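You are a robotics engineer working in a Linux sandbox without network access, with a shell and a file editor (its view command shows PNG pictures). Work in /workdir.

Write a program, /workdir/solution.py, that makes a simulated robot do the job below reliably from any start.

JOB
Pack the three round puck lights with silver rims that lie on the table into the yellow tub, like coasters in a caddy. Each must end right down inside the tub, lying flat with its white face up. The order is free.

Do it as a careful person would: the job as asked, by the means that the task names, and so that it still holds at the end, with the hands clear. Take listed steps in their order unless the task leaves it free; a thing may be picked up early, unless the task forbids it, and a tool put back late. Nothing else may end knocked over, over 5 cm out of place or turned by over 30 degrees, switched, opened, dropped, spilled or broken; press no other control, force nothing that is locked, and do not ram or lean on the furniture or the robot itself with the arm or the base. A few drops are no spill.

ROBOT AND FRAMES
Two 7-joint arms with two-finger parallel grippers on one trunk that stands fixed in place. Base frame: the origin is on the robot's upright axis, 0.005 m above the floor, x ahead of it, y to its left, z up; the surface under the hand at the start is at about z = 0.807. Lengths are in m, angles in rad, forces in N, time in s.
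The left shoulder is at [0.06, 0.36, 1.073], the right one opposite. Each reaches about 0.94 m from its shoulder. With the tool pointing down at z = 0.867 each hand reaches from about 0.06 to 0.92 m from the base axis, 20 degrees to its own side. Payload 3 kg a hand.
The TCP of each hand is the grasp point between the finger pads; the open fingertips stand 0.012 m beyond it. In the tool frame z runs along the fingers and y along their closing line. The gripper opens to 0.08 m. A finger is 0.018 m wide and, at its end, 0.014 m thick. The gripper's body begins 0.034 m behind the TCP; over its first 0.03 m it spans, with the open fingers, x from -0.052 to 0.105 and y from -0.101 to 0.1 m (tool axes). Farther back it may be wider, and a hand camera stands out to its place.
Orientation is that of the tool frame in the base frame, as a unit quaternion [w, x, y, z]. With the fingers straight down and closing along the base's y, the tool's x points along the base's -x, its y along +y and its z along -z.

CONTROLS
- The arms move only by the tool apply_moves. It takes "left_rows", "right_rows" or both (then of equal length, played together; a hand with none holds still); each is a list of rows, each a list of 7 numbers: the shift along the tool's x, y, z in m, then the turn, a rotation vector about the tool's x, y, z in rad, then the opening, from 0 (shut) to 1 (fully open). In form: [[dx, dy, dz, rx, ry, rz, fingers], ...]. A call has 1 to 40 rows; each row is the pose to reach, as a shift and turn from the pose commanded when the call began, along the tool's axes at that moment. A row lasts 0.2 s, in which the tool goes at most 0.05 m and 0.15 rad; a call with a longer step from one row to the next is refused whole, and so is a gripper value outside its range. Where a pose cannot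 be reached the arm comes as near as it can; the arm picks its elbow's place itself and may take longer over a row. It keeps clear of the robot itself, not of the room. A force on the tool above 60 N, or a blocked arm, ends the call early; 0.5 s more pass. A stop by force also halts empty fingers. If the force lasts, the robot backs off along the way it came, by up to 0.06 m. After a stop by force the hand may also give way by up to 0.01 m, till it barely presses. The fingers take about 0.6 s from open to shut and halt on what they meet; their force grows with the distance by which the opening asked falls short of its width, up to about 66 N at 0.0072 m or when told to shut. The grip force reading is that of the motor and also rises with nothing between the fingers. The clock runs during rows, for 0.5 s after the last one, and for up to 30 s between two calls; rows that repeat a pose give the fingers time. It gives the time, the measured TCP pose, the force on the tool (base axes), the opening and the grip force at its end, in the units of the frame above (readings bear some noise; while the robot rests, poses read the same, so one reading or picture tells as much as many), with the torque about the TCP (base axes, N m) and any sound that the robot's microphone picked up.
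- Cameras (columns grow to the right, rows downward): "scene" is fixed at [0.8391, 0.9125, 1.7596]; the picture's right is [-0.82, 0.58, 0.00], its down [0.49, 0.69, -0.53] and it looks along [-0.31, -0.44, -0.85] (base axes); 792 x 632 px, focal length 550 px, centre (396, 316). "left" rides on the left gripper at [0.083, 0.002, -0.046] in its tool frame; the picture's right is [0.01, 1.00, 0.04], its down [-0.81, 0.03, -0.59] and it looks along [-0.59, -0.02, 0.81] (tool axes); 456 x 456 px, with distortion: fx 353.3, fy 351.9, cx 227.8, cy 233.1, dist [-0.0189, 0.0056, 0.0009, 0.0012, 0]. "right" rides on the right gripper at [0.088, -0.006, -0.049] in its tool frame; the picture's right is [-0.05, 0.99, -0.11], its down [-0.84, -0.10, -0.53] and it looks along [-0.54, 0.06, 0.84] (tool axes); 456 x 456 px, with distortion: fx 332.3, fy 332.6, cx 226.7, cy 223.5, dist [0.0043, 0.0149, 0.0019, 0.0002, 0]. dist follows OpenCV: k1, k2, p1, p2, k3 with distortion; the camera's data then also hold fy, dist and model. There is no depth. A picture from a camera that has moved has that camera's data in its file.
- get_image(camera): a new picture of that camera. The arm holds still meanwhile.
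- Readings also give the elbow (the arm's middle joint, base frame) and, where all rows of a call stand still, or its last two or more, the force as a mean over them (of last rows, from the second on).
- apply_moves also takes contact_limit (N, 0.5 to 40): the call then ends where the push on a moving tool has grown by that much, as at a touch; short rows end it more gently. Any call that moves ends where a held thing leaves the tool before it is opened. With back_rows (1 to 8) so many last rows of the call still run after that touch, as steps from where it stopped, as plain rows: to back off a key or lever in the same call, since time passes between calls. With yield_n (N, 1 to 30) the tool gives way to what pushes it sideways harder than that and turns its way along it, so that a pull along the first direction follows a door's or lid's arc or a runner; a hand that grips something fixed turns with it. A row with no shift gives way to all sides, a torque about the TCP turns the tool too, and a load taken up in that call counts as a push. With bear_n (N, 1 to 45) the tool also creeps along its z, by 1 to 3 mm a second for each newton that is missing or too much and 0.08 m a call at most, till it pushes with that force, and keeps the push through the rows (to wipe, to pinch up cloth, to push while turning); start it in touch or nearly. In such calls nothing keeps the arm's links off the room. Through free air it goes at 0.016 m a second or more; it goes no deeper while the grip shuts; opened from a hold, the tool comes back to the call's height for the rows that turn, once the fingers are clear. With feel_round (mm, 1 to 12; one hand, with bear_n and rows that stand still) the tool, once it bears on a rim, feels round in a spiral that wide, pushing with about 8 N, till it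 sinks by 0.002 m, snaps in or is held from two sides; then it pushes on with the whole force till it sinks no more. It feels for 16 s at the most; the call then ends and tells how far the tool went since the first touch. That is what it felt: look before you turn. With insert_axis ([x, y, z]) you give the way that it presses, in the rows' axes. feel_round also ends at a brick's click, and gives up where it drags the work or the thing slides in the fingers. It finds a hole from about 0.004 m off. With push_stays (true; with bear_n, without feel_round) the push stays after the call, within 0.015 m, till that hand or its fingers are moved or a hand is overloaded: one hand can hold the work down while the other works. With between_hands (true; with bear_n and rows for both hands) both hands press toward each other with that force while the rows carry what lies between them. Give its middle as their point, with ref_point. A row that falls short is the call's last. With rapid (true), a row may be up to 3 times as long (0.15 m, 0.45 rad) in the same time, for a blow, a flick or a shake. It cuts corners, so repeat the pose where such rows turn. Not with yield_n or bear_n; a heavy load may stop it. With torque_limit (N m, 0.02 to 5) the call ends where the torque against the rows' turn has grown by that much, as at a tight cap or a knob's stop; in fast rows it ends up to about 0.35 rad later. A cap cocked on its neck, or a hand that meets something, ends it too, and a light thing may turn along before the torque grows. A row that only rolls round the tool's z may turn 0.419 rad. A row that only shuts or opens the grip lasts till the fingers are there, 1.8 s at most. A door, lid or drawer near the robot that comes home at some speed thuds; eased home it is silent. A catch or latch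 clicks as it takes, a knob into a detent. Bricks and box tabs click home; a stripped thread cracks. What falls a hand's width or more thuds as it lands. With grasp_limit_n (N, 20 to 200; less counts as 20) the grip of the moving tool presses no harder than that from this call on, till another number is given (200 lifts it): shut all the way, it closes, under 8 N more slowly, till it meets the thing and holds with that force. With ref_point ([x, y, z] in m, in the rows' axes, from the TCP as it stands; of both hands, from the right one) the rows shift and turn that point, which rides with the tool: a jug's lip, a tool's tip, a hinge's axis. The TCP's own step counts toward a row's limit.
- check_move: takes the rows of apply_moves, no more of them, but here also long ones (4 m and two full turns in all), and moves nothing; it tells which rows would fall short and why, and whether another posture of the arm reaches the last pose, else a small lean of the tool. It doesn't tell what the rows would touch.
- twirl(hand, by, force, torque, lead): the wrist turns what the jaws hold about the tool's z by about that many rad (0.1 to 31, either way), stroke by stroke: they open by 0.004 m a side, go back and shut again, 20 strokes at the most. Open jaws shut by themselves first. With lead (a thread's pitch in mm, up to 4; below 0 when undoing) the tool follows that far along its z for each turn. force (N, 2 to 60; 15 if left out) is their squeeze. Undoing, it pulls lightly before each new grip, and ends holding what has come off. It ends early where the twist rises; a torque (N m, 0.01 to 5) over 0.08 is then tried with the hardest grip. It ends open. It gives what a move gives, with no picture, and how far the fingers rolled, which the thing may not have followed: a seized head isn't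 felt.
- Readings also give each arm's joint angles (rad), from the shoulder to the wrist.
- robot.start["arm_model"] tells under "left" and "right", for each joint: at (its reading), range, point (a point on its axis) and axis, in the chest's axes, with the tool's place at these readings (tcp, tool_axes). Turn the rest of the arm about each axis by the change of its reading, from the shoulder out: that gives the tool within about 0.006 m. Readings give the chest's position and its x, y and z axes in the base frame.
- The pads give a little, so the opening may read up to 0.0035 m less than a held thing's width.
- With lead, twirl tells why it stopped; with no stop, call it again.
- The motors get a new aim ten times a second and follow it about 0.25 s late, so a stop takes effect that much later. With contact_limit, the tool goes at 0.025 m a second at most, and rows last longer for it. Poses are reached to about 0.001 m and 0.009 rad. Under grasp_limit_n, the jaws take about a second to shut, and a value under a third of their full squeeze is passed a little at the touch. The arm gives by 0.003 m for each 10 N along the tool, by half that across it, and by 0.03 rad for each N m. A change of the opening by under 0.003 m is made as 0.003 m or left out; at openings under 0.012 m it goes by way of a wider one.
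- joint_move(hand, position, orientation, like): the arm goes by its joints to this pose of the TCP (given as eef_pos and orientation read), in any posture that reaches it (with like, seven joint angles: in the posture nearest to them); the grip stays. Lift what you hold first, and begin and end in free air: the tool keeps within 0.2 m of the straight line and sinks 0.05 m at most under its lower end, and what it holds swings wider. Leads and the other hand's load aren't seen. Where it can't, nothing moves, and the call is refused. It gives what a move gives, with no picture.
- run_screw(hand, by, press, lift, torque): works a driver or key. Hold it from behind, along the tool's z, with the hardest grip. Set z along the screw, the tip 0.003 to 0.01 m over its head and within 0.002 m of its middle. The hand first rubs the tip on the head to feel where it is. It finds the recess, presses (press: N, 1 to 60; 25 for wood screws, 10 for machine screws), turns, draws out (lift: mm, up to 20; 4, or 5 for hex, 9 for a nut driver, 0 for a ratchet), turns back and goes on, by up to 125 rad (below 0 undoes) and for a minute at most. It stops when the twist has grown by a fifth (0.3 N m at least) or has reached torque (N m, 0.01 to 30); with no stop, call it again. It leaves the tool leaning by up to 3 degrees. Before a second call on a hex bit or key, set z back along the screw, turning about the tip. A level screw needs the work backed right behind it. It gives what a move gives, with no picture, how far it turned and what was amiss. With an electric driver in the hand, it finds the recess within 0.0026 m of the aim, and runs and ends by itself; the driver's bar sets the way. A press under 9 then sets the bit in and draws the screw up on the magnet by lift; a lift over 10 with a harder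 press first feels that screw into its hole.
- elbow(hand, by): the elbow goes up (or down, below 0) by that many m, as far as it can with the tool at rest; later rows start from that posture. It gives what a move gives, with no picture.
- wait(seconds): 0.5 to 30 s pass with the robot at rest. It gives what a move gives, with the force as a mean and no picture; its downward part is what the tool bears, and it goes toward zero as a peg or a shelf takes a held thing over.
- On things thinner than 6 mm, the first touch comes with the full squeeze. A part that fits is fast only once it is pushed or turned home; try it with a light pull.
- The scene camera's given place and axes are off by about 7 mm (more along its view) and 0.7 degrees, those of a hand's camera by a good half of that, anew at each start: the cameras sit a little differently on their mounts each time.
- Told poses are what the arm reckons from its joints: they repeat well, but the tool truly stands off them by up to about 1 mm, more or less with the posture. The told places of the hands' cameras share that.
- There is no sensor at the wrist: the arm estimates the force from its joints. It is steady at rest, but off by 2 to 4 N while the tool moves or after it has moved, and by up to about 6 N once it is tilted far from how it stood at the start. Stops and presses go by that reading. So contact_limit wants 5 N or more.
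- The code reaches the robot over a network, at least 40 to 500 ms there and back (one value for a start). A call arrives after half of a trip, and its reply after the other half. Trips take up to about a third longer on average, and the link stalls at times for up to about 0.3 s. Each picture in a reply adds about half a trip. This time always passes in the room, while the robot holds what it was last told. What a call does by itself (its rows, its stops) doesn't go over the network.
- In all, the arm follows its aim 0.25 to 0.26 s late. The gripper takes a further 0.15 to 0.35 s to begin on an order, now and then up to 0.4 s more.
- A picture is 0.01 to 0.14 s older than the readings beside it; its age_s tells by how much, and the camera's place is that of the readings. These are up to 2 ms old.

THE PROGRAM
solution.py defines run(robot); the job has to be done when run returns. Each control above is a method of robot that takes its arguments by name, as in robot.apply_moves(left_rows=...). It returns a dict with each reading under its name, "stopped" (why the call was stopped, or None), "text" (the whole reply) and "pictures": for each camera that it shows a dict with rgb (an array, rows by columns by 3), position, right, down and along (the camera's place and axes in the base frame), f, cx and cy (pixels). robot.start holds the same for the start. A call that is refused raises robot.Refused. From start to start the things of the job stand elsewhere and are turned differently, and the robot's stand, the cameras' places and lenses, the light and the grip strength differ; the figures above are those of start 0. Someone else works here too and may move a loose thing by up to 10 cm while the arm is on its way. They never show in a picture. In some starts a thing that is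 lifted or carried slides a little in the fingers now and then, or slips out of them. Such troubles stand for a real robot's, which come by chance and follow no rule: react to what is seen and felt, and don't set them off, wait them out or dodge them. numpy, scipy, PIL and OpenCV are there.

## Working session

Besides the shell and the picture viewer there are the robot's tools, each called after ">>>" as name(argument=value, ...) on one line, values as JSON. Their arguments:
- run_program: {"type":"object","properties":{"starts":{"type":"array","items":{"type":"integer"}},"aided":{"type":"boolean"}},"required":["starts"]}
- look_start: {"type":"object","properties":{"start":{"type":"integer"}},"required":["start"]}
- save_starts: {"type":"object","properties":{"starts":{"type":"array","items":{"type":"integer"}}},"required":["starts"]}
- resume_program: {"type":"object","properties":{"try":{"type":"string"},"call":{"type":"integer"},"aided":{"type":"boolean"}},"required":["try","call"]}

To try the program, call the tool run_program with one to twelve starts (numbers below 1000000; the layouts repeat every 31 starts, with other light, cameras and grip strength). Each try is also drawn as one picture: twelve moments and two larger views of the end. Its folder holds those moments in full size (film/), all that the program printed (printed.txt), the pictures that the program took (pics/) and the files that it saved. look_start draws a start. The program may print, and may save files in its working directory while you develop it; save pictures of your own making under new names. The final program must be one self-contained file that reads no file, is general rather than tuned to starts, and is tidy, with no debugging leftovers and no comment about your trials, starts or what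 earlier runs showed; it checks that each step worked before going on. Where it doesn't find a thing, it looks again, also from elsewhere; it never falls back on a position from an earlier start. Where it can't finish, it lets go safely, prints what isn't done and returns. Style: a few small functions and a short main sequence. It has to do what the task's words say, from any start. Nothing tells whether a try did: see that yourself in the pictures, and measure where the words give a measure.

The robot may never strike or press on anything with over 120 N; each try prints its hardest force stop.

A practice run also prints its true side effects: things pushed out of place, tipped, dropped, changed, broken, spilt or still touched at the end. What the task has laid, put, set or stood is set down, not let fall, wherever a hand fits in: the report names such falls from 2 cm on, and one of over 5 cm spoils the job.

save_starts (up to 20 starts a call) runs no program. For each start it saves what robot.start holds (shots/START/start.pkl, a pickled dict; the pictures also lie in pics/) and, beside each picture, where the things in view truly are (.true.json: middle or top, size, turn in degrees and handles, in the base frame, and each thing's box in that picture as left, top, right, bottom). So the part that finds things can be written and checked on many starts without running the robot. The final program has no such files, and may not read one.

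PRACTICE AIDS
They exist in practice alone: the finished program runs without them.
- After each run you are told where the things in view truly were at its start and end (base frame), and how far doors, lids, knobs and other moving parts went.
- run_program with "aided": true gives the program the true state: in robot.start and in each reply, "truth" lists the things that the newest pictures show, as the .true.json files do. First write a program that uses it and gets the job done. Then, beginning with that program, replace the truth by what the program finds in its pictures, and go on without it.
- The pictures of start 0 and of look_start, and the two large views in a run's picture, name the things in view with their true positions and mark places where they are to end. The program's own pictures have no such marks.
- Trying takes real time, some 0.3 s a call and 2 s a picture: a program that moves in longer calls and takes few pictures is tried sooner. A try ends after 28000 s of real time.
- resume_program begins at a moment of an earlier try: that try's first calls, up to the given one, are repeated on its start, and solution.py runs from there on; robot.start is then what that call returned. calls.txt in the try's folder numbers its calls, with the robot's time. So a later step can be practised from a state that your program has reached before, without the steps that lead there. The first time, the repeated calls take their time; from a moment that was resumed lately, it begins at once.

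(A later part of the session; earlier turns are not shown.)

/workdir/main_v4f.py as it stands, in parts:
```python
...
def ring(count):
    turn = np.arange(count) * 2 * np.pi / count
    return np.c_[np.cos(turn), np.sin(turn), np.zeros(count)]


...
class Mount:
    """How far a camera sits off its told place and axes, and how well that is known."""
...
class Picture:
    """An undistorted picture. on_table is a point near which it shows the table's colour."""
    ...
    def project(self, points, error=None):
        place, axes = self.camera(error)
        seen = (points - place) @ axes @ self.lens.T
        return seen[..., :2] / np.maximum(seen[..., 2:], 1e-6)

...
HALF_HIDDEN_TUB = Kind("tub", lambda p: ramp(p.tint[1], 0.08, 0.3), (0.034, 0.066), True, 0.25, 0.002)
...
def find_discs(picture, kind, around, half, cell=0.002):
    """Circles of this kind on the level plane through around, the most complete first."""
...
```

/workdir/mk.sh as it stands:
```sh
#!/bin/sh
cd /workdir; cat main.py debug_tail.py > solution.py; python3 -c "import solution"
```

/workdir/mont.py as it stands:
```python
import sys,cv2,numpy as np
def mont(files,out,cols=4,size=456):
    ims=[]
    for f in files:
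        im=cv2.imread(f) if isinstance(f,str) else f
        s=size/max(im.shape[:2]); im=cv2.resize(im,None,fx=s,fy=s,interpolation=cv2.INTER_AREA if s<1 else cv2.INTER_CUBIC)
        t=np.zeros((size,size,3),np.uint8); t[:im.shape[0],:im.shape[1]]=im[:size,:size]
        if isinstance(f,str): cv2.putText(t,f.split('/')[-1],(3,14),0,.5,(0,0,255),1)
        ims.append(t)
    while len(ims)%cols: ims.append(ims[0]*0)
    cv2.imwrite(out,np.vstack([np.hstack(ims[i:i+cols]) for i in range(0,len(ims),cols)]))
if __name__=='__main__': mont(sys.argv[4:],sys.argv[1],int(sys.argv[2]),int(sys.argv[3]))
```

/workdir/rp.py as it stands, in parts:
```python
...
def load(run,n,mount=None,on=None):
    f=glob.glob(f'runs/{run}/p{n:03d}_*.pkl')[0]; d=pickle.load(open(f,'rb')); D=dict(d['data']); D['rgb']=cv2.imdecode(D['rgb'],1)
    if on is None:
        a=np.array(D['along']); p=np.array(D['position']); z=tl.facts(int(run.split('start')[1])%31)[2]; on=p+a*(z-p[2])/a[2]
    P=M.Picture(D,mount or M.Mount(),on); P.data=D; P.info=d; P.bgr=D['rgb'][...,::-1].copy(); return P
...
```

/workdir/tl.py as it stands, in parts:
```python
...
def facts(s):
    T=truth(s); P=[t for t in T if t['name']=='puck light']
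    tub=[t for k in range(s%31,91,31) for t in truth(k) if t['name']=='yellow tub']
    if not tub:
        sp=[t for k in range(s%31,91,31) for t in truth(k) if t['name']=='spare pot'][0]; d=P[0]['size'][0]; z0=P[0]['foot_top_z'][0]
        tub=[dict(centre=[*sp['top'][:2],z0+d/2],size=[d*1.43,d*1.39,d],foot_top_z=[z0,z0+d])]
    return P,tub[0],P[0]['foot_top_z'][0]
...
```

View /workdir/v/a.png

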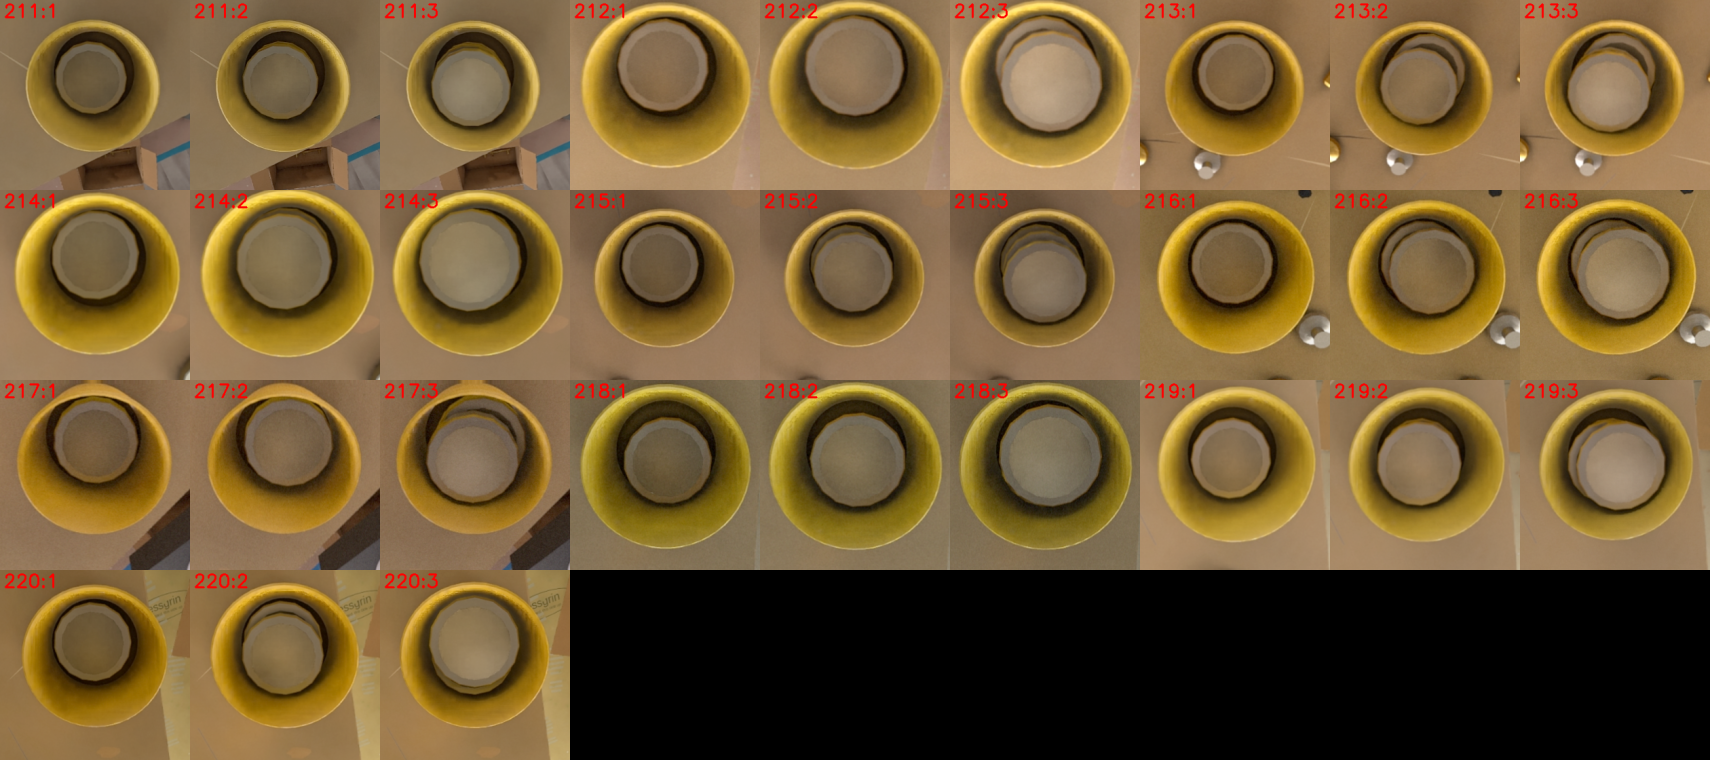

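>>> run_program(starts=[221,222,223,224,225,226,227,228,229,230])

```text
start 221: the program ran to its end; ended at 464 s after 335 calls; force stops 0; side effects: none; picture: runs/041_start221/film.png
truly, at the start (base frame, m): puck light middle [0.581, -0.868, 0.829], turned 146.0 degrees; spare pot top [0.464, -0.607, 0.826], turned -152.0 degrees; puck light middle [0.446, -0.475, 0.829], turned 95.0 degrees; puck light middle [0.664, -0.185, 0.829], turned -68.0 degrees; fifteenth concealed hinge arm middle [0.515, -0.01, 0.831], turned to -0.0 degrees (shut 0.0, open 95.0); concealed hinge middle [0.51, -0.066, 0.829], turned -97.0 degrees; concealed hinge middle [0.512, 0.041, 0.829], turned -86.0 degrees; eleventh concealed hinge arm middle [0.585, -0.011, 0.831], turned to -0.0 degrees (shut 0.0, open 95.0); sixteenth concealed hinge arm middle [0.504, -0.118, 0.831], turned to -0.0 degrees (shut 0.0, open 95.0); concealed hinge middle [0.581, -0.067, 0.829], turned -92.0 degrees; concealed hinge middle [0.582, 0.041, 0.829], turned -86.0 degrees; fourteenth concealed hinge arm middle [0.509, 0.098, 0.831], turned to -0.0 degrees (shut 0.0, open 95.0); twelfth concealed hinge arm middle [0.579, -0.119, 0.831], turned to -0.0 degrees (shut 0.0, open 95.0); tenth concealed hinge arm middle [0.578, 0.097, 0.831], turned to -0.0 degrees (shut 0.0, open 95.0); seventh concealed hinge arm middle [0.647, -0.012, 0.831], turned to -0.0 degrees (shut 0.0, open 95.0); concealed hinge middle [0.513, 0.149, 0.829], turned -94.0 degrees
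truly, at the end (base frame, m): spare pot top [0.464, -0.606, 0.826], turned -153.0 degrees; puck light middle [0.468, -0.599, 0.846], turned 49.0 degrees; puck light middle [0.463, -0.609, 0.859], turned -81.0 degrees; yellow tub middle [0.464, -0.606, 0.858], turned -153.0 degrees; cabinet knob middle [0.521, -0.53, 0.834], turned -136.0 degrees; cabinet knob middle [0.529, -0.434, 0.834], turned -125.0 degrees; bar pull middle [0.545, -0.782, 0.827], turned -128.0 degrees; cabinet knob middle [0.572, -0.413, 0.834], turned -106.0 degrees
truly, parts that move: fifteenth concealed hinge arm turns from 0 (shut) to 95 (open) degrees: -0 at the start, -0 to -0 on the way, -0 at the end; eleventh concealed hinge arm turns from 0 (shut) to 95 (open) degrees: -0 at the start, -0 to -0 on the way, -0 at the end; sixteenth concealed hinge arm turns from 0 (shut) to 95 (open) degrees: -0 at the start, -0 to -0 on the way, -0 at the end; fourteenth concealed hinge arm turns from 0 (shut) to 95 (open) degrees: -0 at the start, -0 to -0 on the way, -0 at the end; twelfth concealed hinge arm turns from 0 (shut) to 95 (open) degrees: -0 at the start, -0 to -0 on the way, -0 at the end; tenth concealed hinge arm turns from 0 (shut) to 95 (open) degrees: -0 at the start, -0 to -0 on the way, -0 at the end; seventh concealed hinge arm turns from 0 (shut) to 95 (open) degrees: -0 at the start, -0 to -0 on the way, -0 at the end; long pulls drawer slides from 0 (shut) to 135 (open) mm: 0 at the start, 0 to 0 on the way, 0 at the end
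Setback: the puck slipped out of the fingers

start 222: the program ran to its end; ended at 693 s after 413 calls; force stops 0; side effects: none; picture: runs/041_start222/film.png
truly, at the start (base frame, m): puck light middle [0.39, 0.24, 0.937], turned 37.0 degrees; puck light middle [0.346, 0.713, 0.937], turned 90.0 degrees; puck light middle [0.413, 0.587, 0.937], turned -96.0 degrees; foam packing block middle [0.595, -0.095, 0.952]; yellow tub middle [0.571, 0.155, 0.967], turned -144.0 degrees; label printer power button middle [0.789, -0.103, 1.019], slid to -0.0 (shut 0.0, open 0.002); bar pull middle [0.677, 0.246, 0.936], turned -101.0 degrees; cabinet knob middle [0.649, 0.61, 0.946], turned -42.0 degrees; bar pull middle [0.729, 0.223, 0.95], turned -92.0 degrees; puck lights drawer middle [0.873, 0.18, 1.214], slid to 0.0 (shut 0.0, open 0.153); label printer middle [0.883, -0.066, 1.0], turned -91.0 degrees; blue parts cabinet ninth drawer middle [0.873, 0.18, 1.045], slid to 0.0 (shut 0.0, open 0.153)
truly, at the end (base frame, m): puck light middle [0.581, 0.147, 0.955], turned 30.0 degrees; spare pot top [0.58, 0.15, 0.935], turned -145.0 degrees; puck light middle [0.58, 0.155, 0.941], turned 61.0 degrees; puck light middle [0.584, 0.155, 0.968], turned 105.0 degrees
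truly, parts that move: label printer power button slides from 0 (shut) to 2 (open) mm: -0 at the start, -0 to -0 on the way, -0 at the end; puck lights drawer slides from 0 (shut) to 153 (open) mm: 0 at the start, 0 to 0 on the way, 0 at the end; blue parts cabinet ninth drawer slides from 0 (shut) to 153 (open) mm: 0 at the start, 0 to 0 on the way, 0 at the end; long pulls drawer slides from 0 (shut) to 153 (open) mm: 0 at the start, 0 to 0 on the way, 0 at the end; driver bits drawer slides from 0 (shut) to 153 (open) mm: 28.8 at the start, 28.8 to 28.8 on the way, 28.8 at the end; switches drawer slides from 0 (shut) to 153 (open) mm: -0 at the start, -0 to -0 on the way, -0 at the end; blue parts cabinet twelfth drawer slides from 0 (shut) to 153 (open) mm: 0 at the start, 0 to 0 on the way, 0 at the end; black sticks drawer slides from 0 (shut) to 153 (open) mm: -0 at the start, -0 to -0 on the way, -0 at the end
Setback: the puck slipped out of the fingers
Setback: no puck stands on edge

start 223: the program ran to its end; ended at 442 s after 331 calls; force stops 0; side effects: none; picture: runs/041_start223/film.png
truly, at the start (base frame, m): puck light middle [0.466, 0.259, 0.828], turned -9.0 degrees; spare pot top [0.518, 0.505, 0.825], turned 155.0 degrees; puck light middle [0.381, 0.638, 0.828], turned 51.0 degrees; puck light middle [0.478, 0.719, 0.828], turned -134.0 degrees; foam packing block middle [0.619, 0.062, 0.84]; yellow tub middle [0.518, 0.505, 0.855], turned 155.0 degrees; label printer power button middle [0.788, 0.073, 0.899], slid to -0.0 (shut 0.0, open 0.002); puck lights drawer middle [0.834, 0.326, 1.068], slid to 0.0 (shut 0.0, open 0.133); switches drawer middle [0.809, 0.324, 0.995], slid to 0.0251 (shut 0.0, open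 0.133); label printer middle [0.866, 0.113, 0.882], turned -85.0 degrees; bar pull middle [0.675, 0.301, 0.826], turned -80.0 degrees; cabinet knob middle [0.642, 0.544, 0.834], turned -88.0 degrees; bar pull middle [0.753, 0.503, 1.055], turned -84.0 degrees; spare light switch middle [0.852, 0.328, 0.989], turned -84.0 degrees
truly, at the end (base frame, m): puck light middle [0.526, 0.5, 0.832], turned 36.0 degrees; spare pot top [0.525, 0.504, 0.825], turned 155.0 degrees; puck light middle [0.524, 0.5, 0.844], turned 9.0 degrees; puck light middle [0.522, 0.506, 0.856], turned -143.0 degrees; yellow tub middle [0.525, 0.504, 0.855], turned 155.0 degrees
truly, parts that move: label printer power button slides from 0 (shut) to 2 (open) mm: -0 at the start, -0 to -0 on the way, -0 at the end; puck lights drawer slides from 0 (shut) to 133 (open) mm: 0 at the start, 0 to 0 on the way, 0 at the end; switches drawer slides from 0 (shut) to 133 (open) mm: 25.1 at the start, 25.1 to 25.1 on the way, 25.1 at the end; long pulls drawer slides from 0 (shut) to 133 (open) mm: 25 at the start, 25 to 25 on the way, 25 at the end; short pulls drawer slides from 0 (shut) to 133 (open) mm: 0 at the start, 0 to 0 on the way, 0 at the end; corner blocks drawer slides from 0 (shut) to 133 (open) mm: 0 at the start, 0 to 0 on the way, 0 at the end; hinge plates drawer slides from 0 (shut) to 133 (open) mm: -0 at the start, -0 to -0 on the way, -0 at the end; driver bits drawer slides from 0 (shut) to 133 (open) mm: 0 at the start, 0 to 0 on the way, 0 at the end
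Setback: no puck is seen near [0.48 0.72 0.83]

start 224: the program ran to its end; ended at 567 s after 419 calls; force stops 0; side effects: none; picture: runs/041_start224/film.png
truly, at the start (base frame, m): puck light middle [0.352, -0.178, 0.831], turned 89.0 degrees; puck light middle [0.762, 0.242, 0.831], turned -7.0 degrees; puck light middle [0.85, 0.057, 0.831], turned -102.0 degrees; puck lights drawer middle [0.764, -0.43, 1.076], slid to 0.0 (shut 0.0, open 0.135); switches drawer middle [0.764, -0.43, 1.001], slid to -0.0 (shut 0.0, open 0.135); spare light switch middle [0.768, -0.432, 0.995], turned -136.0 degrees; long pulls drawer middle [0.899, -0.3, 1.076], slid to 0.0 (shut 0.0, open 0.135); blue parts cabinet ninth drawer middle [0.764, -0.43, 0.927], slid to 0.0 (shut 0.0, open 0.135); corner block middle [0.873, -0.33, 0.993], turned -134.0 degrees; corner blocks drawer middle [0.899, -0.3, 1.001], slid to 0.0 (shut 0.0, open 0.135); bar pull middle [0.62, -0.253, 0.83], turned -179.0 degrees; bar pull middle [0.611, -0.191, 0.83], turned -180.0 degrees; blue parts cabinet twelfth drawer middle [0.764, -0.43, 0.853], slid to 0.0 (shut 0.0, open 0.135); corner block middle [0.93, -0.276, 0.993], turned -138.0 degrees; driver bits drawer middle [0.899, -0.3, 0.927], slid to 0.0 (shut 0.0, open 0.135); long driver bit middle [0.886, -0.288, 0.912], turned -136.0 degrees
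truly, at the end (base frame, m): spare pot top [0.461, -0.074, 0.829], turned 72.0 degrees; puck light middle [0.457, -0.078, 0.858], turned 1.0 degrees; puck light middle [0.463, -0.077, 0.847], turned -169.0 degrees; foam packing block middle [0.418, -0.426, 0.844]; label printer power button middle [0.535, -0.553, 0.904], slid to -0.0 (shut 0.0, open 0.002); label printer middle [0.615, -0.589, 0.887], turned -136.0 degrees
truly, parts that move: puck lights drawer slides from 0 (shut) to 135 (open) mm: 0 at the start, 0 to 0 on the way, 0 at the end; switches drawer slides from 0 (shut) to 135 (open) mm: -0 at the start, -0 to -0 on the way, -0 at the end; long pulls drawer slides from 0 (shut) to 135 (open) mm: 0 at the start, 0 to 0 on the way, 0 at the end; blue parts cabinet ninth drawer slides from 0 (shut) to 135 (open) mm: 0 at the start, 0 to 0 on the way, 0 at the end; corner blocks drawer slides from 0 (shut) to 135 (open) mm: 0 at the start, 0 to 0 on the way, 0 at the end; blue parts cabinet twelfth drawer slides from 0 (shut) to 135 (open) mm: 0 at the start, 0 to 0 on the way, 0 at the end; driver bits drawer slides from 0 (shut) to 135 (open) mm: 0 at the start, 0 to 0 on the way, 0 at the end; label printer power button slides from 0 (shut) to 2 (open) mm: -0 at the start, -0 to -0 on the way, -0 at the end
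Setback: no puck is seen near [0.76 0.24 0.83]

start 225: the program ran to its end; ended at 603 s after 372 calls; force stops 0; side effects: none; picture: runs/041_start225/film.png
truly, at the start (base frame, m): puck light middle [0.586, -0.018, 0.86], turned -76.0 degrees; spare pot top [0.446, 0.41, 0.858], turned -84.0 degrees; puck light middle [0.341, 0.305, 0.86], turned -60.0 degrees; puck light middle [0.65, 0.659, 0.86], turned -167.0 degrees; puck lights drawer middle [0.806, 0.092, 1.111], slid to 0.0 (shut 0.0, open 0.139); yellow tub middle [0.446, 0.41, 0.889], turned -84.0 degrees; switches drawer middle [0.806, 0.092, 1.035], slid to 0.0 (shut 0.0, open 0.139); bar pull middle [0.629, 0.106, 0.87], turned -146.0 degrees; cabinet knob middle [0.546, 0.468, 0.867], turned -42.0 degrees; blue parts cabinet ninth drawer middle [0.806, 0.092, 0.958], slid to 0.0 (shut 0.0, open 0.139); label printer power button middle [0.72, -0.162, 0.934], slid to -0.0 (shut 0.0, open 0.002); cabinet knob middle [0.589, 0.461, 0.867], turned -92.0 degrees; foam packing block middle [0.544, -0.148, 0.873]; bar pull middle [0.497, 0.161, 0.858], turned -92.0 degrees; cabinet knob middle [0.612, 0.516, 0.867], turned -139.0 degrees; cabinet knob middle [0.618, 0.431, 0.867], turned -109.0 degrees
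truly, at the end (base frame, m): puck light middle [0.443, 0.42, 0.864], turned -64.0 degrees; spare pot top [0.448, 0.418, 0.858], turned -87.0 degrees; puck light middle [0.447, 0.422, 0.877], turned -32.0 degrees; puck light middle [0.454, 0.412, 0.89], turned 147.0 degrees; yellow tub middle [0.448, 0.418, 0.889], turned -87.0 degrees; sixteenth concealed hinge arm middle [0.403, 0.796, 0.862], turned to -0.0 degrees (shut 0.0, open 95.0); concealed hinge middle [0.411, 0.842, 0.86], turned -99.0 degrees; cabinet knob middle [0.546, 0.468, 0.867], turned -42.0 degrees; twelfth concealed hinge arm middle [0.48, 0.792, 0.862], turned to -0.0 degrees (shut 0.0, open 95.0); concealed hinge middle [0.483, 0.838, 0.86], turned -94.0 degrees; cabinet knob middle [0.589, 0.461, 0.867], turned -92.0 degrees
truly, parts that move: puck lights drawer slides from 0 (shut) to 139 (open) mm: 0 at the start, 0 to 0 on the way, 0 at the end; switches drawer slides from 0 (shut) to 139 (open) mm: 0 at the start, 0 to 0 on the way, 0 at the end; blue parts cabinet ninth drawer slides from 0 (shut) to 139 (open) mm: 0 at the start, 0 to 0 on the way, 0 at the end; label printer power button slides from 0 (shut) to 2 (open) mm: -0 at the start, -0 to -0 on the way, -0 at the end; blue parts cabinet twelfth drawer slides from 0 (shut) to 139 (open) mm: 0 at the start, 0 to 0 on the way, 0 at the end; corner blocks drawer slides from 0 (shut) to 139 (open) mm: 25.9 at the start, 25.9 to 25.9 on the way, 25.9 at the end; long pulls drawer slides from 0 (shut) to 139 (open) mm: 0 at the start, 0 to 0 on the way, 0 at the end; sixteenth concealed hinge arm turns from 0 (shut) to 95 (open) degrees: -0 at the start, -0 to -0 on the way, -0 at the end

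start 226: the program ran to its end; ended at 1038 s after 620 calls; force stops 0; side effects: none; picture: runs/041_start226/film.png
truly, at the start (base frame, m): puck light middle [0.49, -0.244, 0.819], turned -119.0 degrees; spare pot top [0.546, -0.087, 0.816], turned -76.0 degrees; puck light middle [0.789, 0.07, 0.819], turned -117.0 degrees; puck light middle [0.817, 0.201, 0.819], turned 175.0 degrees; puck lights drawer middle [0.727, -0.426, 1.058], slid to 0.0 (shut 0.0, open 0.133); yellow tub middle [0.546, -0.087, 0.847], turned -76.0 degrees; bar pull middle [0.599, -0.147, 0.828], turned -142.0 degrees; switches drawer middle [0.727, -0.426, 0.985], slid to 0.0 (shut 0.0, open 0.133); blue parts cabinet ninth drawer middle [0.711, -0.406, 0.912], slid to 0.0255 (shut 0.0, open 0.133); bar pull middle [0.679, -0.204, 0.817], turned -132.0 degrees; foam packing block middle [0.389, -0.389, 0.831]; long pulls drawer middle [0.855, -0.292, 1.058], slid to 0.0255 (shut 0.0, open 0.133); label printer power button middle [0.49, -0.524, 0.889], slid to -0.0 (shut 0.0, open 0.002); blue parts cabinet twelfth drawer middle [0.711, -0.406, 0.839], slid to 0.0255 (shut 0.0, open 0.133); bar pull middle [0.885, -0.328, 1.045], turned -140.0 degrees; corner blocks drawer middle [0.871, -0.312, 0.985], slid to 0.0 (shut 0.0, open 0.133)
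truly, at the end (base frame, m): puck light middle [0.55, -0.095, 0.823], turned -113.0 degrees; puck light middle [0.54, -0.087, 0.848], turned -137.0 degrees; puck light middle [0.541, -0.09, 0.836], turned -151.0 degrees; label printer power button middle [0.49, -0.524, 0.889], slid to -0.0 (shut 0.0, open 0.002); foam packing block middle [0.389, -0.389, 0.831]; label printer middle [0.566, -0.567, 0.872], turned -142.0 degrees
truly, parts that move: puck lights drawer slides from 0 (shut) to 133 (open) mm: 0 at the start, 0 to 0 on the way, 0 at the end; switches drawer slides from 0 (shut) to 133 (open) mm: 0 at the start, 0 to 0 on the way, 0 at the end; blue parts cabinet ninth drawer slides from 0 (shut) to 133 (open) mm: 25.5 at the start, 25.5 to 25.5 on the way, 25.5 at the end; long pulls drawer slides from 0 (shut) to 133 (open) mm: 25.5 at the start, 25.5 to 25.5 on the way, 25.5 at the end; label printer power button slides from 0 (shut) to 2 (open) mm: -0 at the start, -0 to -0 on the way, -0 at the end; blue parts cabinet twelfth drawer slides from 0 (shut) to 133 (open) mm: 25.5 at the start, 25.5 to 25.5 on the way, 25.5 at the end; corner blocks drawer slides from 0 (shut) to 133 (open) mm: 0 at the start, 0 to 0 on the way, 0 at the end; driver bits drawer slides from 0 (shut) to 133 (open) mm: 26.2 at the start, 26.2 to 26.2 on the way, 26.2 at the end
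Setback: the puck slipped out of the fingers
Setback: no puck stands on edge
Setback: the puck slipped out of the fingers
Setback: the puck slipped out of the fingers

start 227: the program ran to its end; ended at 586 s after 372 calls; force stops 0; side effects: none; picture: runs/041_start227/film.png
truly, at the start (base frame, m): puck light middle [0.466, 0.302, 0.955], turned -30.0 degrees; puck light middle [0.548, 0.72, 0.955], turned 130.0 degrees; puck light middle [0.421, 0.864, 0.955], turned 117.0 degrees; foam packing block middle [0.61, -0.102, 0.969]; cabinet knob middle [0.634, 0.547, 0.962], turned -109.0 degrees; cabinet knob middle [0.621, 0.649, 0.962], turned -141.0 degrees; label printer power button middle [0.804, -0.126, 1.037], slid to -0.0 (shut 0.0, open 0.002); cabinet knob middle [0.629, 0.732, 0.962], turned -70.0 degrees; yellow tub middle [0.717, 0.48, 0.984], turned -64.0 degrees; bar pull middle [0.566, 0.303, 0.966], turned -112.0 degrees
truly, at the end (base frame, m): puck light middle [0.718, 0.471, 0.985], turned -44.0 degrees; spare pot top [0.717, 0.473, 0.952], turned -64.0 degrees; puck light middle [0.719, 0.469, 0.972], turned 91.0 degrees
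truly, parts that move: label printer power button slides from 0 (shut) to 2 (open) mm: -0 at the start, -0 to -0 on the way, -0 at the end; short pulls drawer slides from 0 (shut) to 154 (open) mm: 0 at the start, 0 to 0 on the way, 0 at the end; hinge plates drawer slides from 0 (shut) to 154 (open) mm: 26.4 at the start, 26.4 to 26.4 on the way, 26.4 at the end; long pulls drawer slides from 0 (shut) to 154 (open) mm: 27.8 at the start, 27.8 to 27.8 on the way, 27.8 at the end; corner blocks drawer slides from 0 (shut) to 154 (open) mm: 0 at the start, 0 to 0 on the way, 0 at the end; driver bits drawer slides from 0 (shut) to 154 (open) mm: 30.7 at the start, 30.7 to 30.7 on the way, 30.7 at the end; sixteenth concealed hinge arm turns from 0 (shut) to 95 (open) degrees: -0 at the start, -0 to -0 on the way, -0 at the end; twelfth concealed hinge arm turns from 0 (shut) to 95 (open) degrees: -0 at the start, -0 to -0 on the way, -0 at the end
Setback: no puck is seen near [0.55 0.72 0.96]

start 228: the program ran to its end; ended at 1259 s after 699 calls; force stops 0; side effects: none; picture: runs/041_start228/film.png
truly, at the start (base frame, m): puck light middle [0.299, -0.221, 0.84], turned 124.0 degrees; spare pot top [0.51, -0.031, 0.838], turned 94.0 degrees; puck light middle [0.611, 0.118, 0.84], turned 123.0 degrees; puck light middle [0.893, 0.093, 0.84], turned 173.0 degrees; puck lights drawer middle [0.845, -0.298, 1.084], slid to 0.0 (shut 0.0, open 0.135); switches drawer middle [0.845, -0.298, 1.01], slid to 0.0 (shut 0.0, open 0.135); spare light switch middle [0.849, -0.3, 1.005], turned -128.0 degrees; bar pull middle [0.627, -0.257, 0.839], turned -147.0 degrees; bar pull middle [0.546, -0.163, 0.839], turned -112.0 degrees; foam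 packing block middle [0.503, -0.341, 0.853]; spare light switch middle [0.879, -0.325, 1.005], turned -128.0 degrees; blue parts cabinet ninth drawer middle [0.845, -0.298, 0.936], slid to 0.0 (shut 0.0, open 0.135); label printer middle [0.719, -0.476, 0.896], turned -128.0 degrees; yellow tub middle [0.51, -0.031, 0.865], turned 94.0 degrees; blue parts cabinet twelfth drawer middle [0.845, -0.298, 0.862], slid to 0.0 (shut 0.0, open 0.135); long pulls drawer middle [0.961, -0.152, 1.084], slid to 0.0 (shut 0.0, open 0.135)
truly, at the end (base frame, m): puck light middle [0.507, -0.044, 0.855], turned -53.0 degrees; spare pot top [0.51, -0.039, 0.838], turned 91.0 degrees; puck light middle [0.514, -0.034, 0.844], turned 97.0 degrees; puck light middle [0.511, -0.037, 0.866], turned 128.0 degrees
truly, parts that move: puck lights drawer slides from 0 (shut) to 135 (open) mm: 0 at the start, 0 to 0 on the way, 0 at the end; switches drawer slides from 0 (shut) to 135 (open) mm: 0 at the start, 0 to 0 on the way, 0 at the end; blue parts cabinet ninth drawer slides from 0 (shut) to 135 (open) mm: 0 at the start, 0 to 0 on the way, 0 at the end; blue parts cabinet twelfth drawer slides from 0 (shut) to 135 (open) mm: 0 at the start, 0 to 0 on the way, 0 at the end; long pulls drawer slides from 0 (shut) to 135 (open) mm: 0 at the start, 0 to 0 on the way, 0 at the end; driver bits drawer slides from 0 (shut) to 135 (open) mm: 25 at the start, 25 to 25 on the way, 25 at the end; black sticks drawer slides from 0 (shut) to 135 (open) mm: 0 at the start, 0 to 0 on the way, 0 at the end; short pulls drawer slides from 0 (shut) to 135 (open) mm: 26.9 at the start, 26.9 to 26.9 on the way, 26.9 at the end
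Setback: the puck slipped out of the fingers
Setback: the puck slipped out of the fingers
Setback: the puck slipped out of the fingers
Setback: no puck stands on edge
Setback: the puck slipped out of the fingers
Setback: no puck stands on edge
Setback: the puck slipped out of the fingers

start 229: the program ran to its end; ended at 498 s after 349 calls; force stops 0; side effects: none; picture: runs/041_start229/film.png
truly, at the start (base frame, m): puck light middle [0.519, -0.758, 0.838], turned 64.0 degrees; spare pot top [0.525, -0.467, 0.835], turned 154.0 degrees; puck light middle [0.468, -0.133, 0.838], turned -171.0 degrees; puck light middle [0.696, 0.031, 0.838], turned -9.0 degrees; yellow tub middle [0.525, -0.467, 0.863], turned 154.0 degrees; twelfth concealed hinge arm middle [0.558, -0.026, 0.841], turned to -0.0 degrees (shut 0.0, open 95.0); sixteenth concealed hinge arm middle [0.413, 0.004, 0.841], turned to -0.0 degrees (shut 0.0, open 95.0); concealed hinge middle [0.569, 0.024, 0.839], turned -102.0 degrees; concealed hinge middle [0.407, 0.055, 0.839], turned -83.0 degrees; fifteenth concealed hinge arm middle [0.47, 0.106, 0.841], turned to -0.0 degrees (shut 0.0, open 95.0); cabinet knob middle [0.601, -0.087, 0.844], turned -66.0 degrees; eleventh concealed hinge arm middle [0.539, 0.114, 0.841], turned to -0.0 degrees (shut 0.0, open 95.0); eighth concealed hinge arm middle [0.636, 0.017, 0.841], turned to -0.0 degrees (shut 0.0, open 95.0); concealed hinge middle [0.622, 0.067, 0.839], turned -74.0 degrees; concealed hinge middle [0.46, 0.157, 0.839], turned -79.0 degrees; seventh concealed hinge arm middle [0.6, 0.12, 0.841], turned to -0.0 degrees (shut 0.0, open 95.0)
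truly, at the end (base frame, m): puck light middle [0.527, -0.469, 0.864], turned 93.0 degrees; spare pot top [0.527, -0.462, 0.835], turned 153.0 degrees; puck light middle [0.528, -0.458, 0.841], turned -176.0 degrees; puck light middle [0.527, -0.457, 0.853], turned -87.0 degrees; concealed hinge middle [0.437, 0.37, 0.839], turned -87.0 degrees; yellow tub middle [0.527, -0.462, 0.863], turned 153.0 degrees; thirteenth concealed hinge arm middle [0.44, 0.319, 0.841], turned to -0.0 degrees (shut 0.0, open 95.0); concealed hinge middle [0.507, 0.378, 0.839], turned -84.0 degrees
truly, parts that move: twelfth concealed hinge arm turns from 0 (shut) to 95 (open) degrees: -0 at the start, -0 to -0 on the way, -0 at the end; sixteenth concealed hinge arm turns from 0 (shut) to 95 (open) degrees: -0 at the start, -0 to -0 on the way, -0 at the end; fifteenth concealed hinge arm turns from 0 (shut) to 95 (open) degrees: -0 at the start, -0 to -0 on the way, -0 at the end; eleventh concealed hinge arm turns from 0 (shut) to 95 (open) degrees: -0 at the start, -0 to -0 on the way, -0 at the end; eighth concealed hinge arm turns from 0 (shut) to 95 (open) degrees: -0 at the start, -0 to -0 on the way, -0 at the end; seventh concealed hinge arm turns from 0 (shut) to 95 (open) degrees: -0 at the start, -0 to -0 on the way, -0 at the end; thirteenth concealed hinge arm turns from 0 (shut) to 95 (open) degrees: -0 at the start, -0 to -0 on the way, -0 at the end; long pulls drawer slides from 0 (shut) to 134 (open) mm: 25.3 at the start, 25.3 to 25.3 on the way, 25.3 at the end
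Setback: no puck is seen near [ 0.47 -0.13  0.84]

start 230: the program ran to its end; ended at 1073 s after 629 calls; force stops 0; side effects: none; picture: runs/041_start230/film.png
truly, at the start (base frame, m): puck light middle [0.373, -0.198, 0.855], turned -152.0 degrees; puck light middle [0.598, 0.007, 0.855], turned 97.0 degrees; puck light middle [0.794, 0.055, 0.855], turned 89.0 degrees; puck lights drawer middle [0.793, -0.475, 1.107], slid to 0.0 (shut 0.0, open 0.139); switches drawer middle [0.775, -0.456, 1.03], slid to 0.0262 (shut 0.0, open 0.139); spare light switch middle [0.778, -0.458, 1.025], turned -136.0 degrees; spare light switch middle [0.806, -0.488, 1.025], turned -136.0 degrees; blue parts cabinet ninth drawer middle [0.775, -0.455, 0.954], slid to 0.0267 (shut 0.0, open 0.139); bar pull middle [0.611, -0.341, 0.854], turned 179.0 degrees; bar pull middle [0.508, -0.292, 0.854], turned -114.0 degrees; cabinet knob middle [0.83, -0.02, 0.862], turned -143.0 degrees; foam packing block middle [0.438, -0.471, 0.869]; long pulls drawer middle [0.931, -0.341, 1.107], slid to 0.0 (shut 0.0, open 0.139); cabinet knob middle [0.684, -0.191, 0.862], turned -180.0 degrees; yellow tub middle [0.474, -0.092, 0.881], turned -163.0 degrees; corner blocks drawer middle [0.931, -0.341, 1.03], slid to 0.0 (shut 0.0, open 0.139)
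truly, at the end (base frame, m): puck light middle [0.468, -0.091, 0.87], turned -131.0 degrees; spare pot top [0.471, -0.096, 0.853], turned -163.0 degrees; puck light middle [0.471, -0.095, 0.882], turned 119.0 degrees; foam packing block middle [0.438, -0.471, 0.869]; label printer power button middle [0.557, -0.601, 0.93], slid to -0.0 (shut 0.0, open 0.002)
truly, parts that move: puck lights drawer slides from 0 (shut) to 139 (open) mm: 0 at the start, 0 to 0 on the way, 0 at the end; switches drawer slides from 0 (shut) to 139 (open) mm: 26.2 at the start, 26.2 to 26.2 on the way, 26.2 at the end; blue parts cabinet ninth drawer slides from 0 (shut) to 139 (open) mm: 26.7 at the start, 26.7 to 26.7 on the way, 26.7 at the end; long pulls drawer slides from 0 (shut) to 139 (open) mm: 0 at the start, 0 to 0 on the way, 0 at the end; corner blocks drawer slides from 0 (shut) to 139 (open) mm: 0 at the start, 0 to 0 on the way, 0 at the end; blue parts cabinet twelfth drawer slides from 0 (shut) to 139 (open) mm: 0 at the start, 0 to 0 on the way, 0 at the end; label printer power button slides from 0 (shut) to 2 (open) mm: -0 at the start, -0 to -0 on the way, -0 at the end; black sticks drawer slides from 0 (shut) to 139 (open) mm: 27.7 at the start, 27.7 to 27.7 on the way, 27.7 at the end
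Setback: no tub is seen near [ 0.47 -0.1   0.92]
Setback: no puck stands on edge
Setback: no tub is seen near [ 0.47 -0.1   0.92]
Setback: no puck stands on edge
```

```bash
cd /workdir && python3 t_layers2.py 041
```

```text
221 [0.0, 1.0, 1.0, 2.0, 3.0]
222 [0.0, 0.0, 1.0, 2.1, 3.0]
223 [0.0, 0.0, 1.0, 2.0, 3.1]
224 [0.0, 0.0, 1.1, 2.1, 3.1]
225 [0.0, 1.1, 2.1, 3.0]
226 [0.0, 0.0, 1.1, 2.0, 2.1, 2.1, 3.2]
227 [0.0, 0.0, 1.1, 2.0, 3.0]
228 [0.0, 0.0, 1.0, 1.0, 1.0, 1.0, 2.0, 2.0, 3.1]
229 [0.0, 0.0, 1.1, 2.0, 3.1]
230 [0.0, 1.0, 1.0, 1.0, 2.0, 3.0]
```

View /workdir/v/a.png

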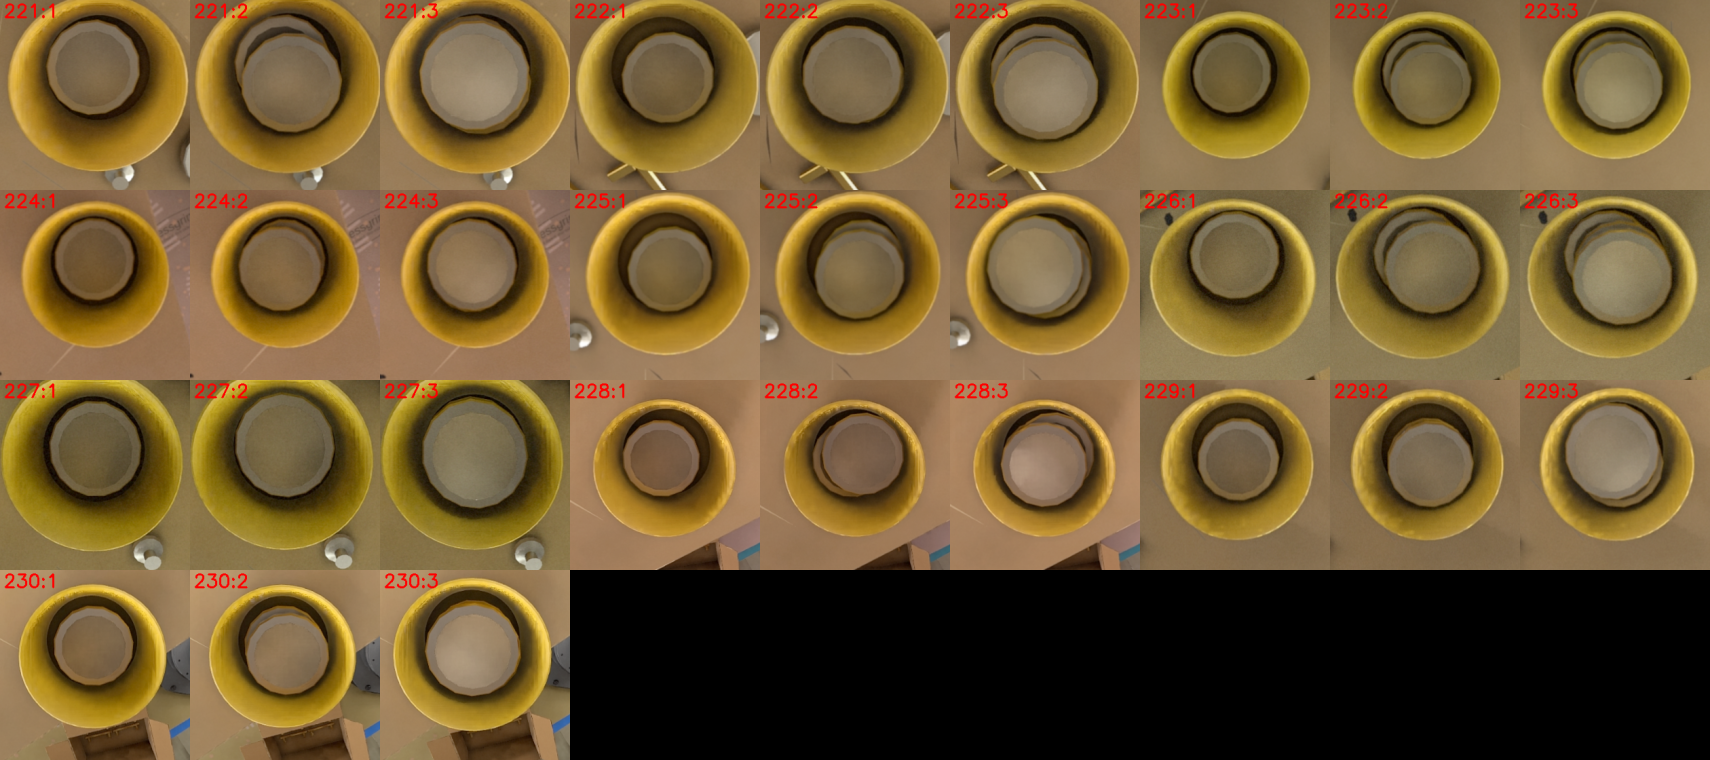

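```bash
cd /workdir && cat > t_230.py <<'E'
import sys,glob,json,cv2,numpy as np, main as M, tl
from mont import mont
np.set_printoptions(precision=3,suppress=True)
d='runs/041_start230'; P,tub,z=tl.facts(230%31); c=np.r_[0.472,-0.095,tub['foot_top_z'][1]]
ims=[]
for f in sorted(glob.glob(d+'/pics/*.json'),key=lambda f:int(f.split('/')[-1].split('_')[0])):
    if 'true' in f or 'scene' in f: continue
    D=json.load(open(f))
    if abs(D['right'][2])>0.25 and np.linalg.norm(D['position']-c)<0.25:
        bgr=cv2.imread(f[:-4]+'png'); D['rgb']=bgr[...,::-1]; p=M.Picture(D,M.Mount(),np.r_[c[:2],z])
        print(f,[(e.centre-c,round(e.radius,3),round(float(e.score),2)) for e in M.find_discs(p,M.HALF_HIDDEN_TUB,c,0.071)])
        im=bgr.copy()
        for u,v in p.project(c+M.ring(32)*tub['size'][0]/2): cv2.circle(im,(int(u),int(v)),2,(0,0,255),-1)
        ims+=[im,cv2.cvtColor((255*M.HALF_HIDDEN_TUB.mask(p)).astype(np.uint8),cv2.COLOR_GRAY2BGR)]
mont(ims,'v/a.png',4,330)
E
python3 t_230.py; cat t_chk.py
```

```text
runs/041_start230/pics/107_left.json [(array([-0.003,  0.003,  0.   ]), np.float64(0.043), 0.71)]
runs/041_start230/pics/248_left.json [(array([-0.005, -0.001,  0.   ]), np.float64(0.043), 0.69)]
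runs/041_start230/pics/412_left.json [(array([-0.005, -0.001,  0.   ]), np.float64(0.043), 0.7)]
runs/041_start230/pics/594_right.json [(array([0.003, 0.001, 0.   ]), np.float64(0.046), 0.65)]
runs/041_start230/pics/665_left.json [(array([-0.005, -0.001,  0.   ]), np.float64(0.045), 0.55)]
import sys,re,glob,cv2,numpy as np, rp, main as M
from dataclasses import replace
np.set_printoptions(precision=2,suppress=True,linewidth=200)
kinds={'now':M.TUB,'low':replace(M.TUB,mask=lambda p:M.ramp(p.tint[1],0.08,0.3))}
R=[];N=[]
for d in sorted(glob.glob('runs/03[124]_start*')):
    L=open(d+'/printed.txt').read().split('\n'); err={}; prev=None
    for l in L:
        head=l.split(' | ')[0]
        if l.startswith('      #'): side=l.split()[2]
        if l.startswith('  > triangulate'):
            v=[float(x) for x in re.findall(r'-?\d+\.\d*',head)]; err[side]=np.array(v[-6:])
            if "'tub'" in l: c=np.array(v[:3])
        if l.startswith(('  > spot #','  ! spot #')) and prev and prev.startswith('  > pinch'):
            n=int(re.search(r'#(\d+)',l).group(1)); m=M.Mount(); m.error=err[side]
            P=rp.load(d[5:],n,m,on=c-[0,0,.07]); row=[]
            for k in kinds.values():
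                f=M.find_discs(P,k,c,0.07)
                row+=[f[0].score,1e3*np.linalg.norm(f[0].centre-c)] if f else [0,99]
            R.append(row); N.append(d[5:]+':%d'%n)
        if l.startswith(('  > ','  ! ')): prev=l
R=np.array(R); print(len(R)); print(np.percentile(R,[0,2,10,50,90,98,100],axis=0).T)
for i in set(np.argsort(R[:,0])[:4])|set(np.argsort(-R[:,1])[:4]): print(N[i],R[i])
```

View /workdir/v/a.png

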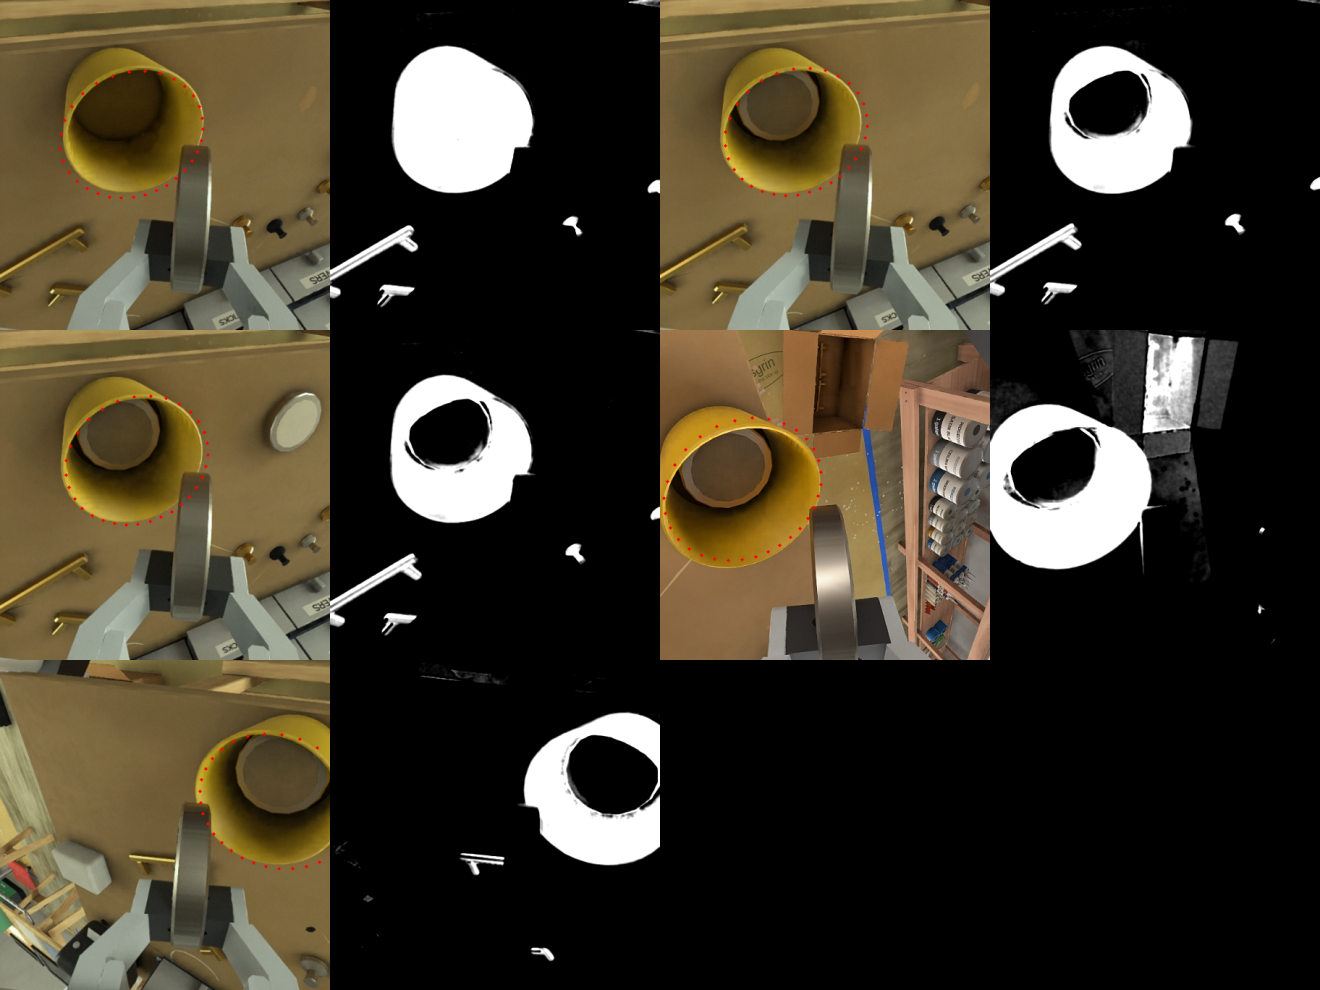

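```bash
cd /workdir && cp solution.py final_v1.py && ./mk.sh
```

```text
(no output)
```

>>> run_program(starts=[230], aided=true)

```text
start 230: the program ran to its end; ended at 908 s after 525 calls; force stops 0; side effects: none; picture: runs/042_start230/film.png
truly, at the start (base frame, m): puck light middle [0.373, -0.198, 0.855], turned -152.0 degrees; puck light middle [0.598, 0.007, 0.855], turned 97.0 degrees; puck light middle [0.794, 0.055, 0.855], turned 89.0 degrees; puck lights drawer middle [0.793, -0.475, 1.107], slid to 0.0 (shut 0.0, open 0.139); switches drawer middle [0.775, -0.456, 1.03], slid to 0.0262 (shut 0.0, open 0.139); spare light switch middle [0.778, -0.458, 1.025], turned -136.0 degrees; spare light switch middle [0.806, -0.488, 1.025], turned -136.0 degrees; blue parts cabinet ninth drawer middle [0.775, -0.455, 0.954], slid to 0.0267 (shut 0.0, open 0.139); bar pull middle [0.611, -0.341, 0.854], turned 179.0 degrees; bar pull middle [0.508, -0.292, 0.854], turned -114.0 degrees; cabinet knob middle [0.83, -0.02, 0.862], turned -143.0 degrees; foam packing block middle [0.438, -0.471, 0.869]; long pulls drawer middle [0.931, -0.341, 1.107], slid to 0.0 (shut 0.0, open 0.139); cabinet knob middle [0.684, -0.191, 0.862], turned -180.0 degrees; yellow tub middle [0.474, -0.092, 0.881], turned -163.0 degrees; corner blocks drawer middle [0.931, -0.341, 1.03], slid to 0.0 (shut 0.0, open 0.139)
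truly, at the end (base frame, m): puck light middle [0.476, -0.099, 0.859], turned -148.0 degrees; spare pot top [0.476, -0.097, 0.853], turned -163.0 degrees; puck light middle [0.478, -0.095, 0.882], turned 110.0 degrees; puck light middle [0.478, -0.095, 0.87], turned 88.0 degrees; foam packing block middle [0.438, -0.471, 0.869]; label printer power button middle [0.557, -0.601, 0.93], slid to -0.0 (shut 0.0, open 0.002)
truly, parts that move: puck lights drawer slides from 0 (shut) to 139 (open) mm: 0 at the start, 0 to 0 on the way, 0 at the end; switches drawer slides from 0 (shut) to 139 (open) mm: 26.2 at the start, 26.2 to 26.2 on the way, 26.2 at the end; blue parts cabinet ninth drawer slides from 0 (shut) to 139 (open) mm: 26.7 at the start, 26.7 to 26.7 on the way, 26.7 at the end; long pulls drawer slides from 0 (shut) to 139 (open) mm: 0 at the start, 0 to 0 on the way, 0 at the end; corner blocks drawer slides from 0 (shut) to 139 (open) mm: 0 at the start, 0 to 0 on the way, 0 at the end; blue parts cabinet twelfth drawer slides from 0 (shut) to 139 (open) mm: 0 at the start, 0 to 0 on the way, 0 at the end; label printer power button slides from 0 (shut) to 2 (open) mm: -0 at the start, -0 to -0 on the way, -0 at the end; black sticks drawer slides from 0 (shut) to 139 (open) mm: 27.7 at the start, 27.7 to 27.7 on the way, 27.7 at the end
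```

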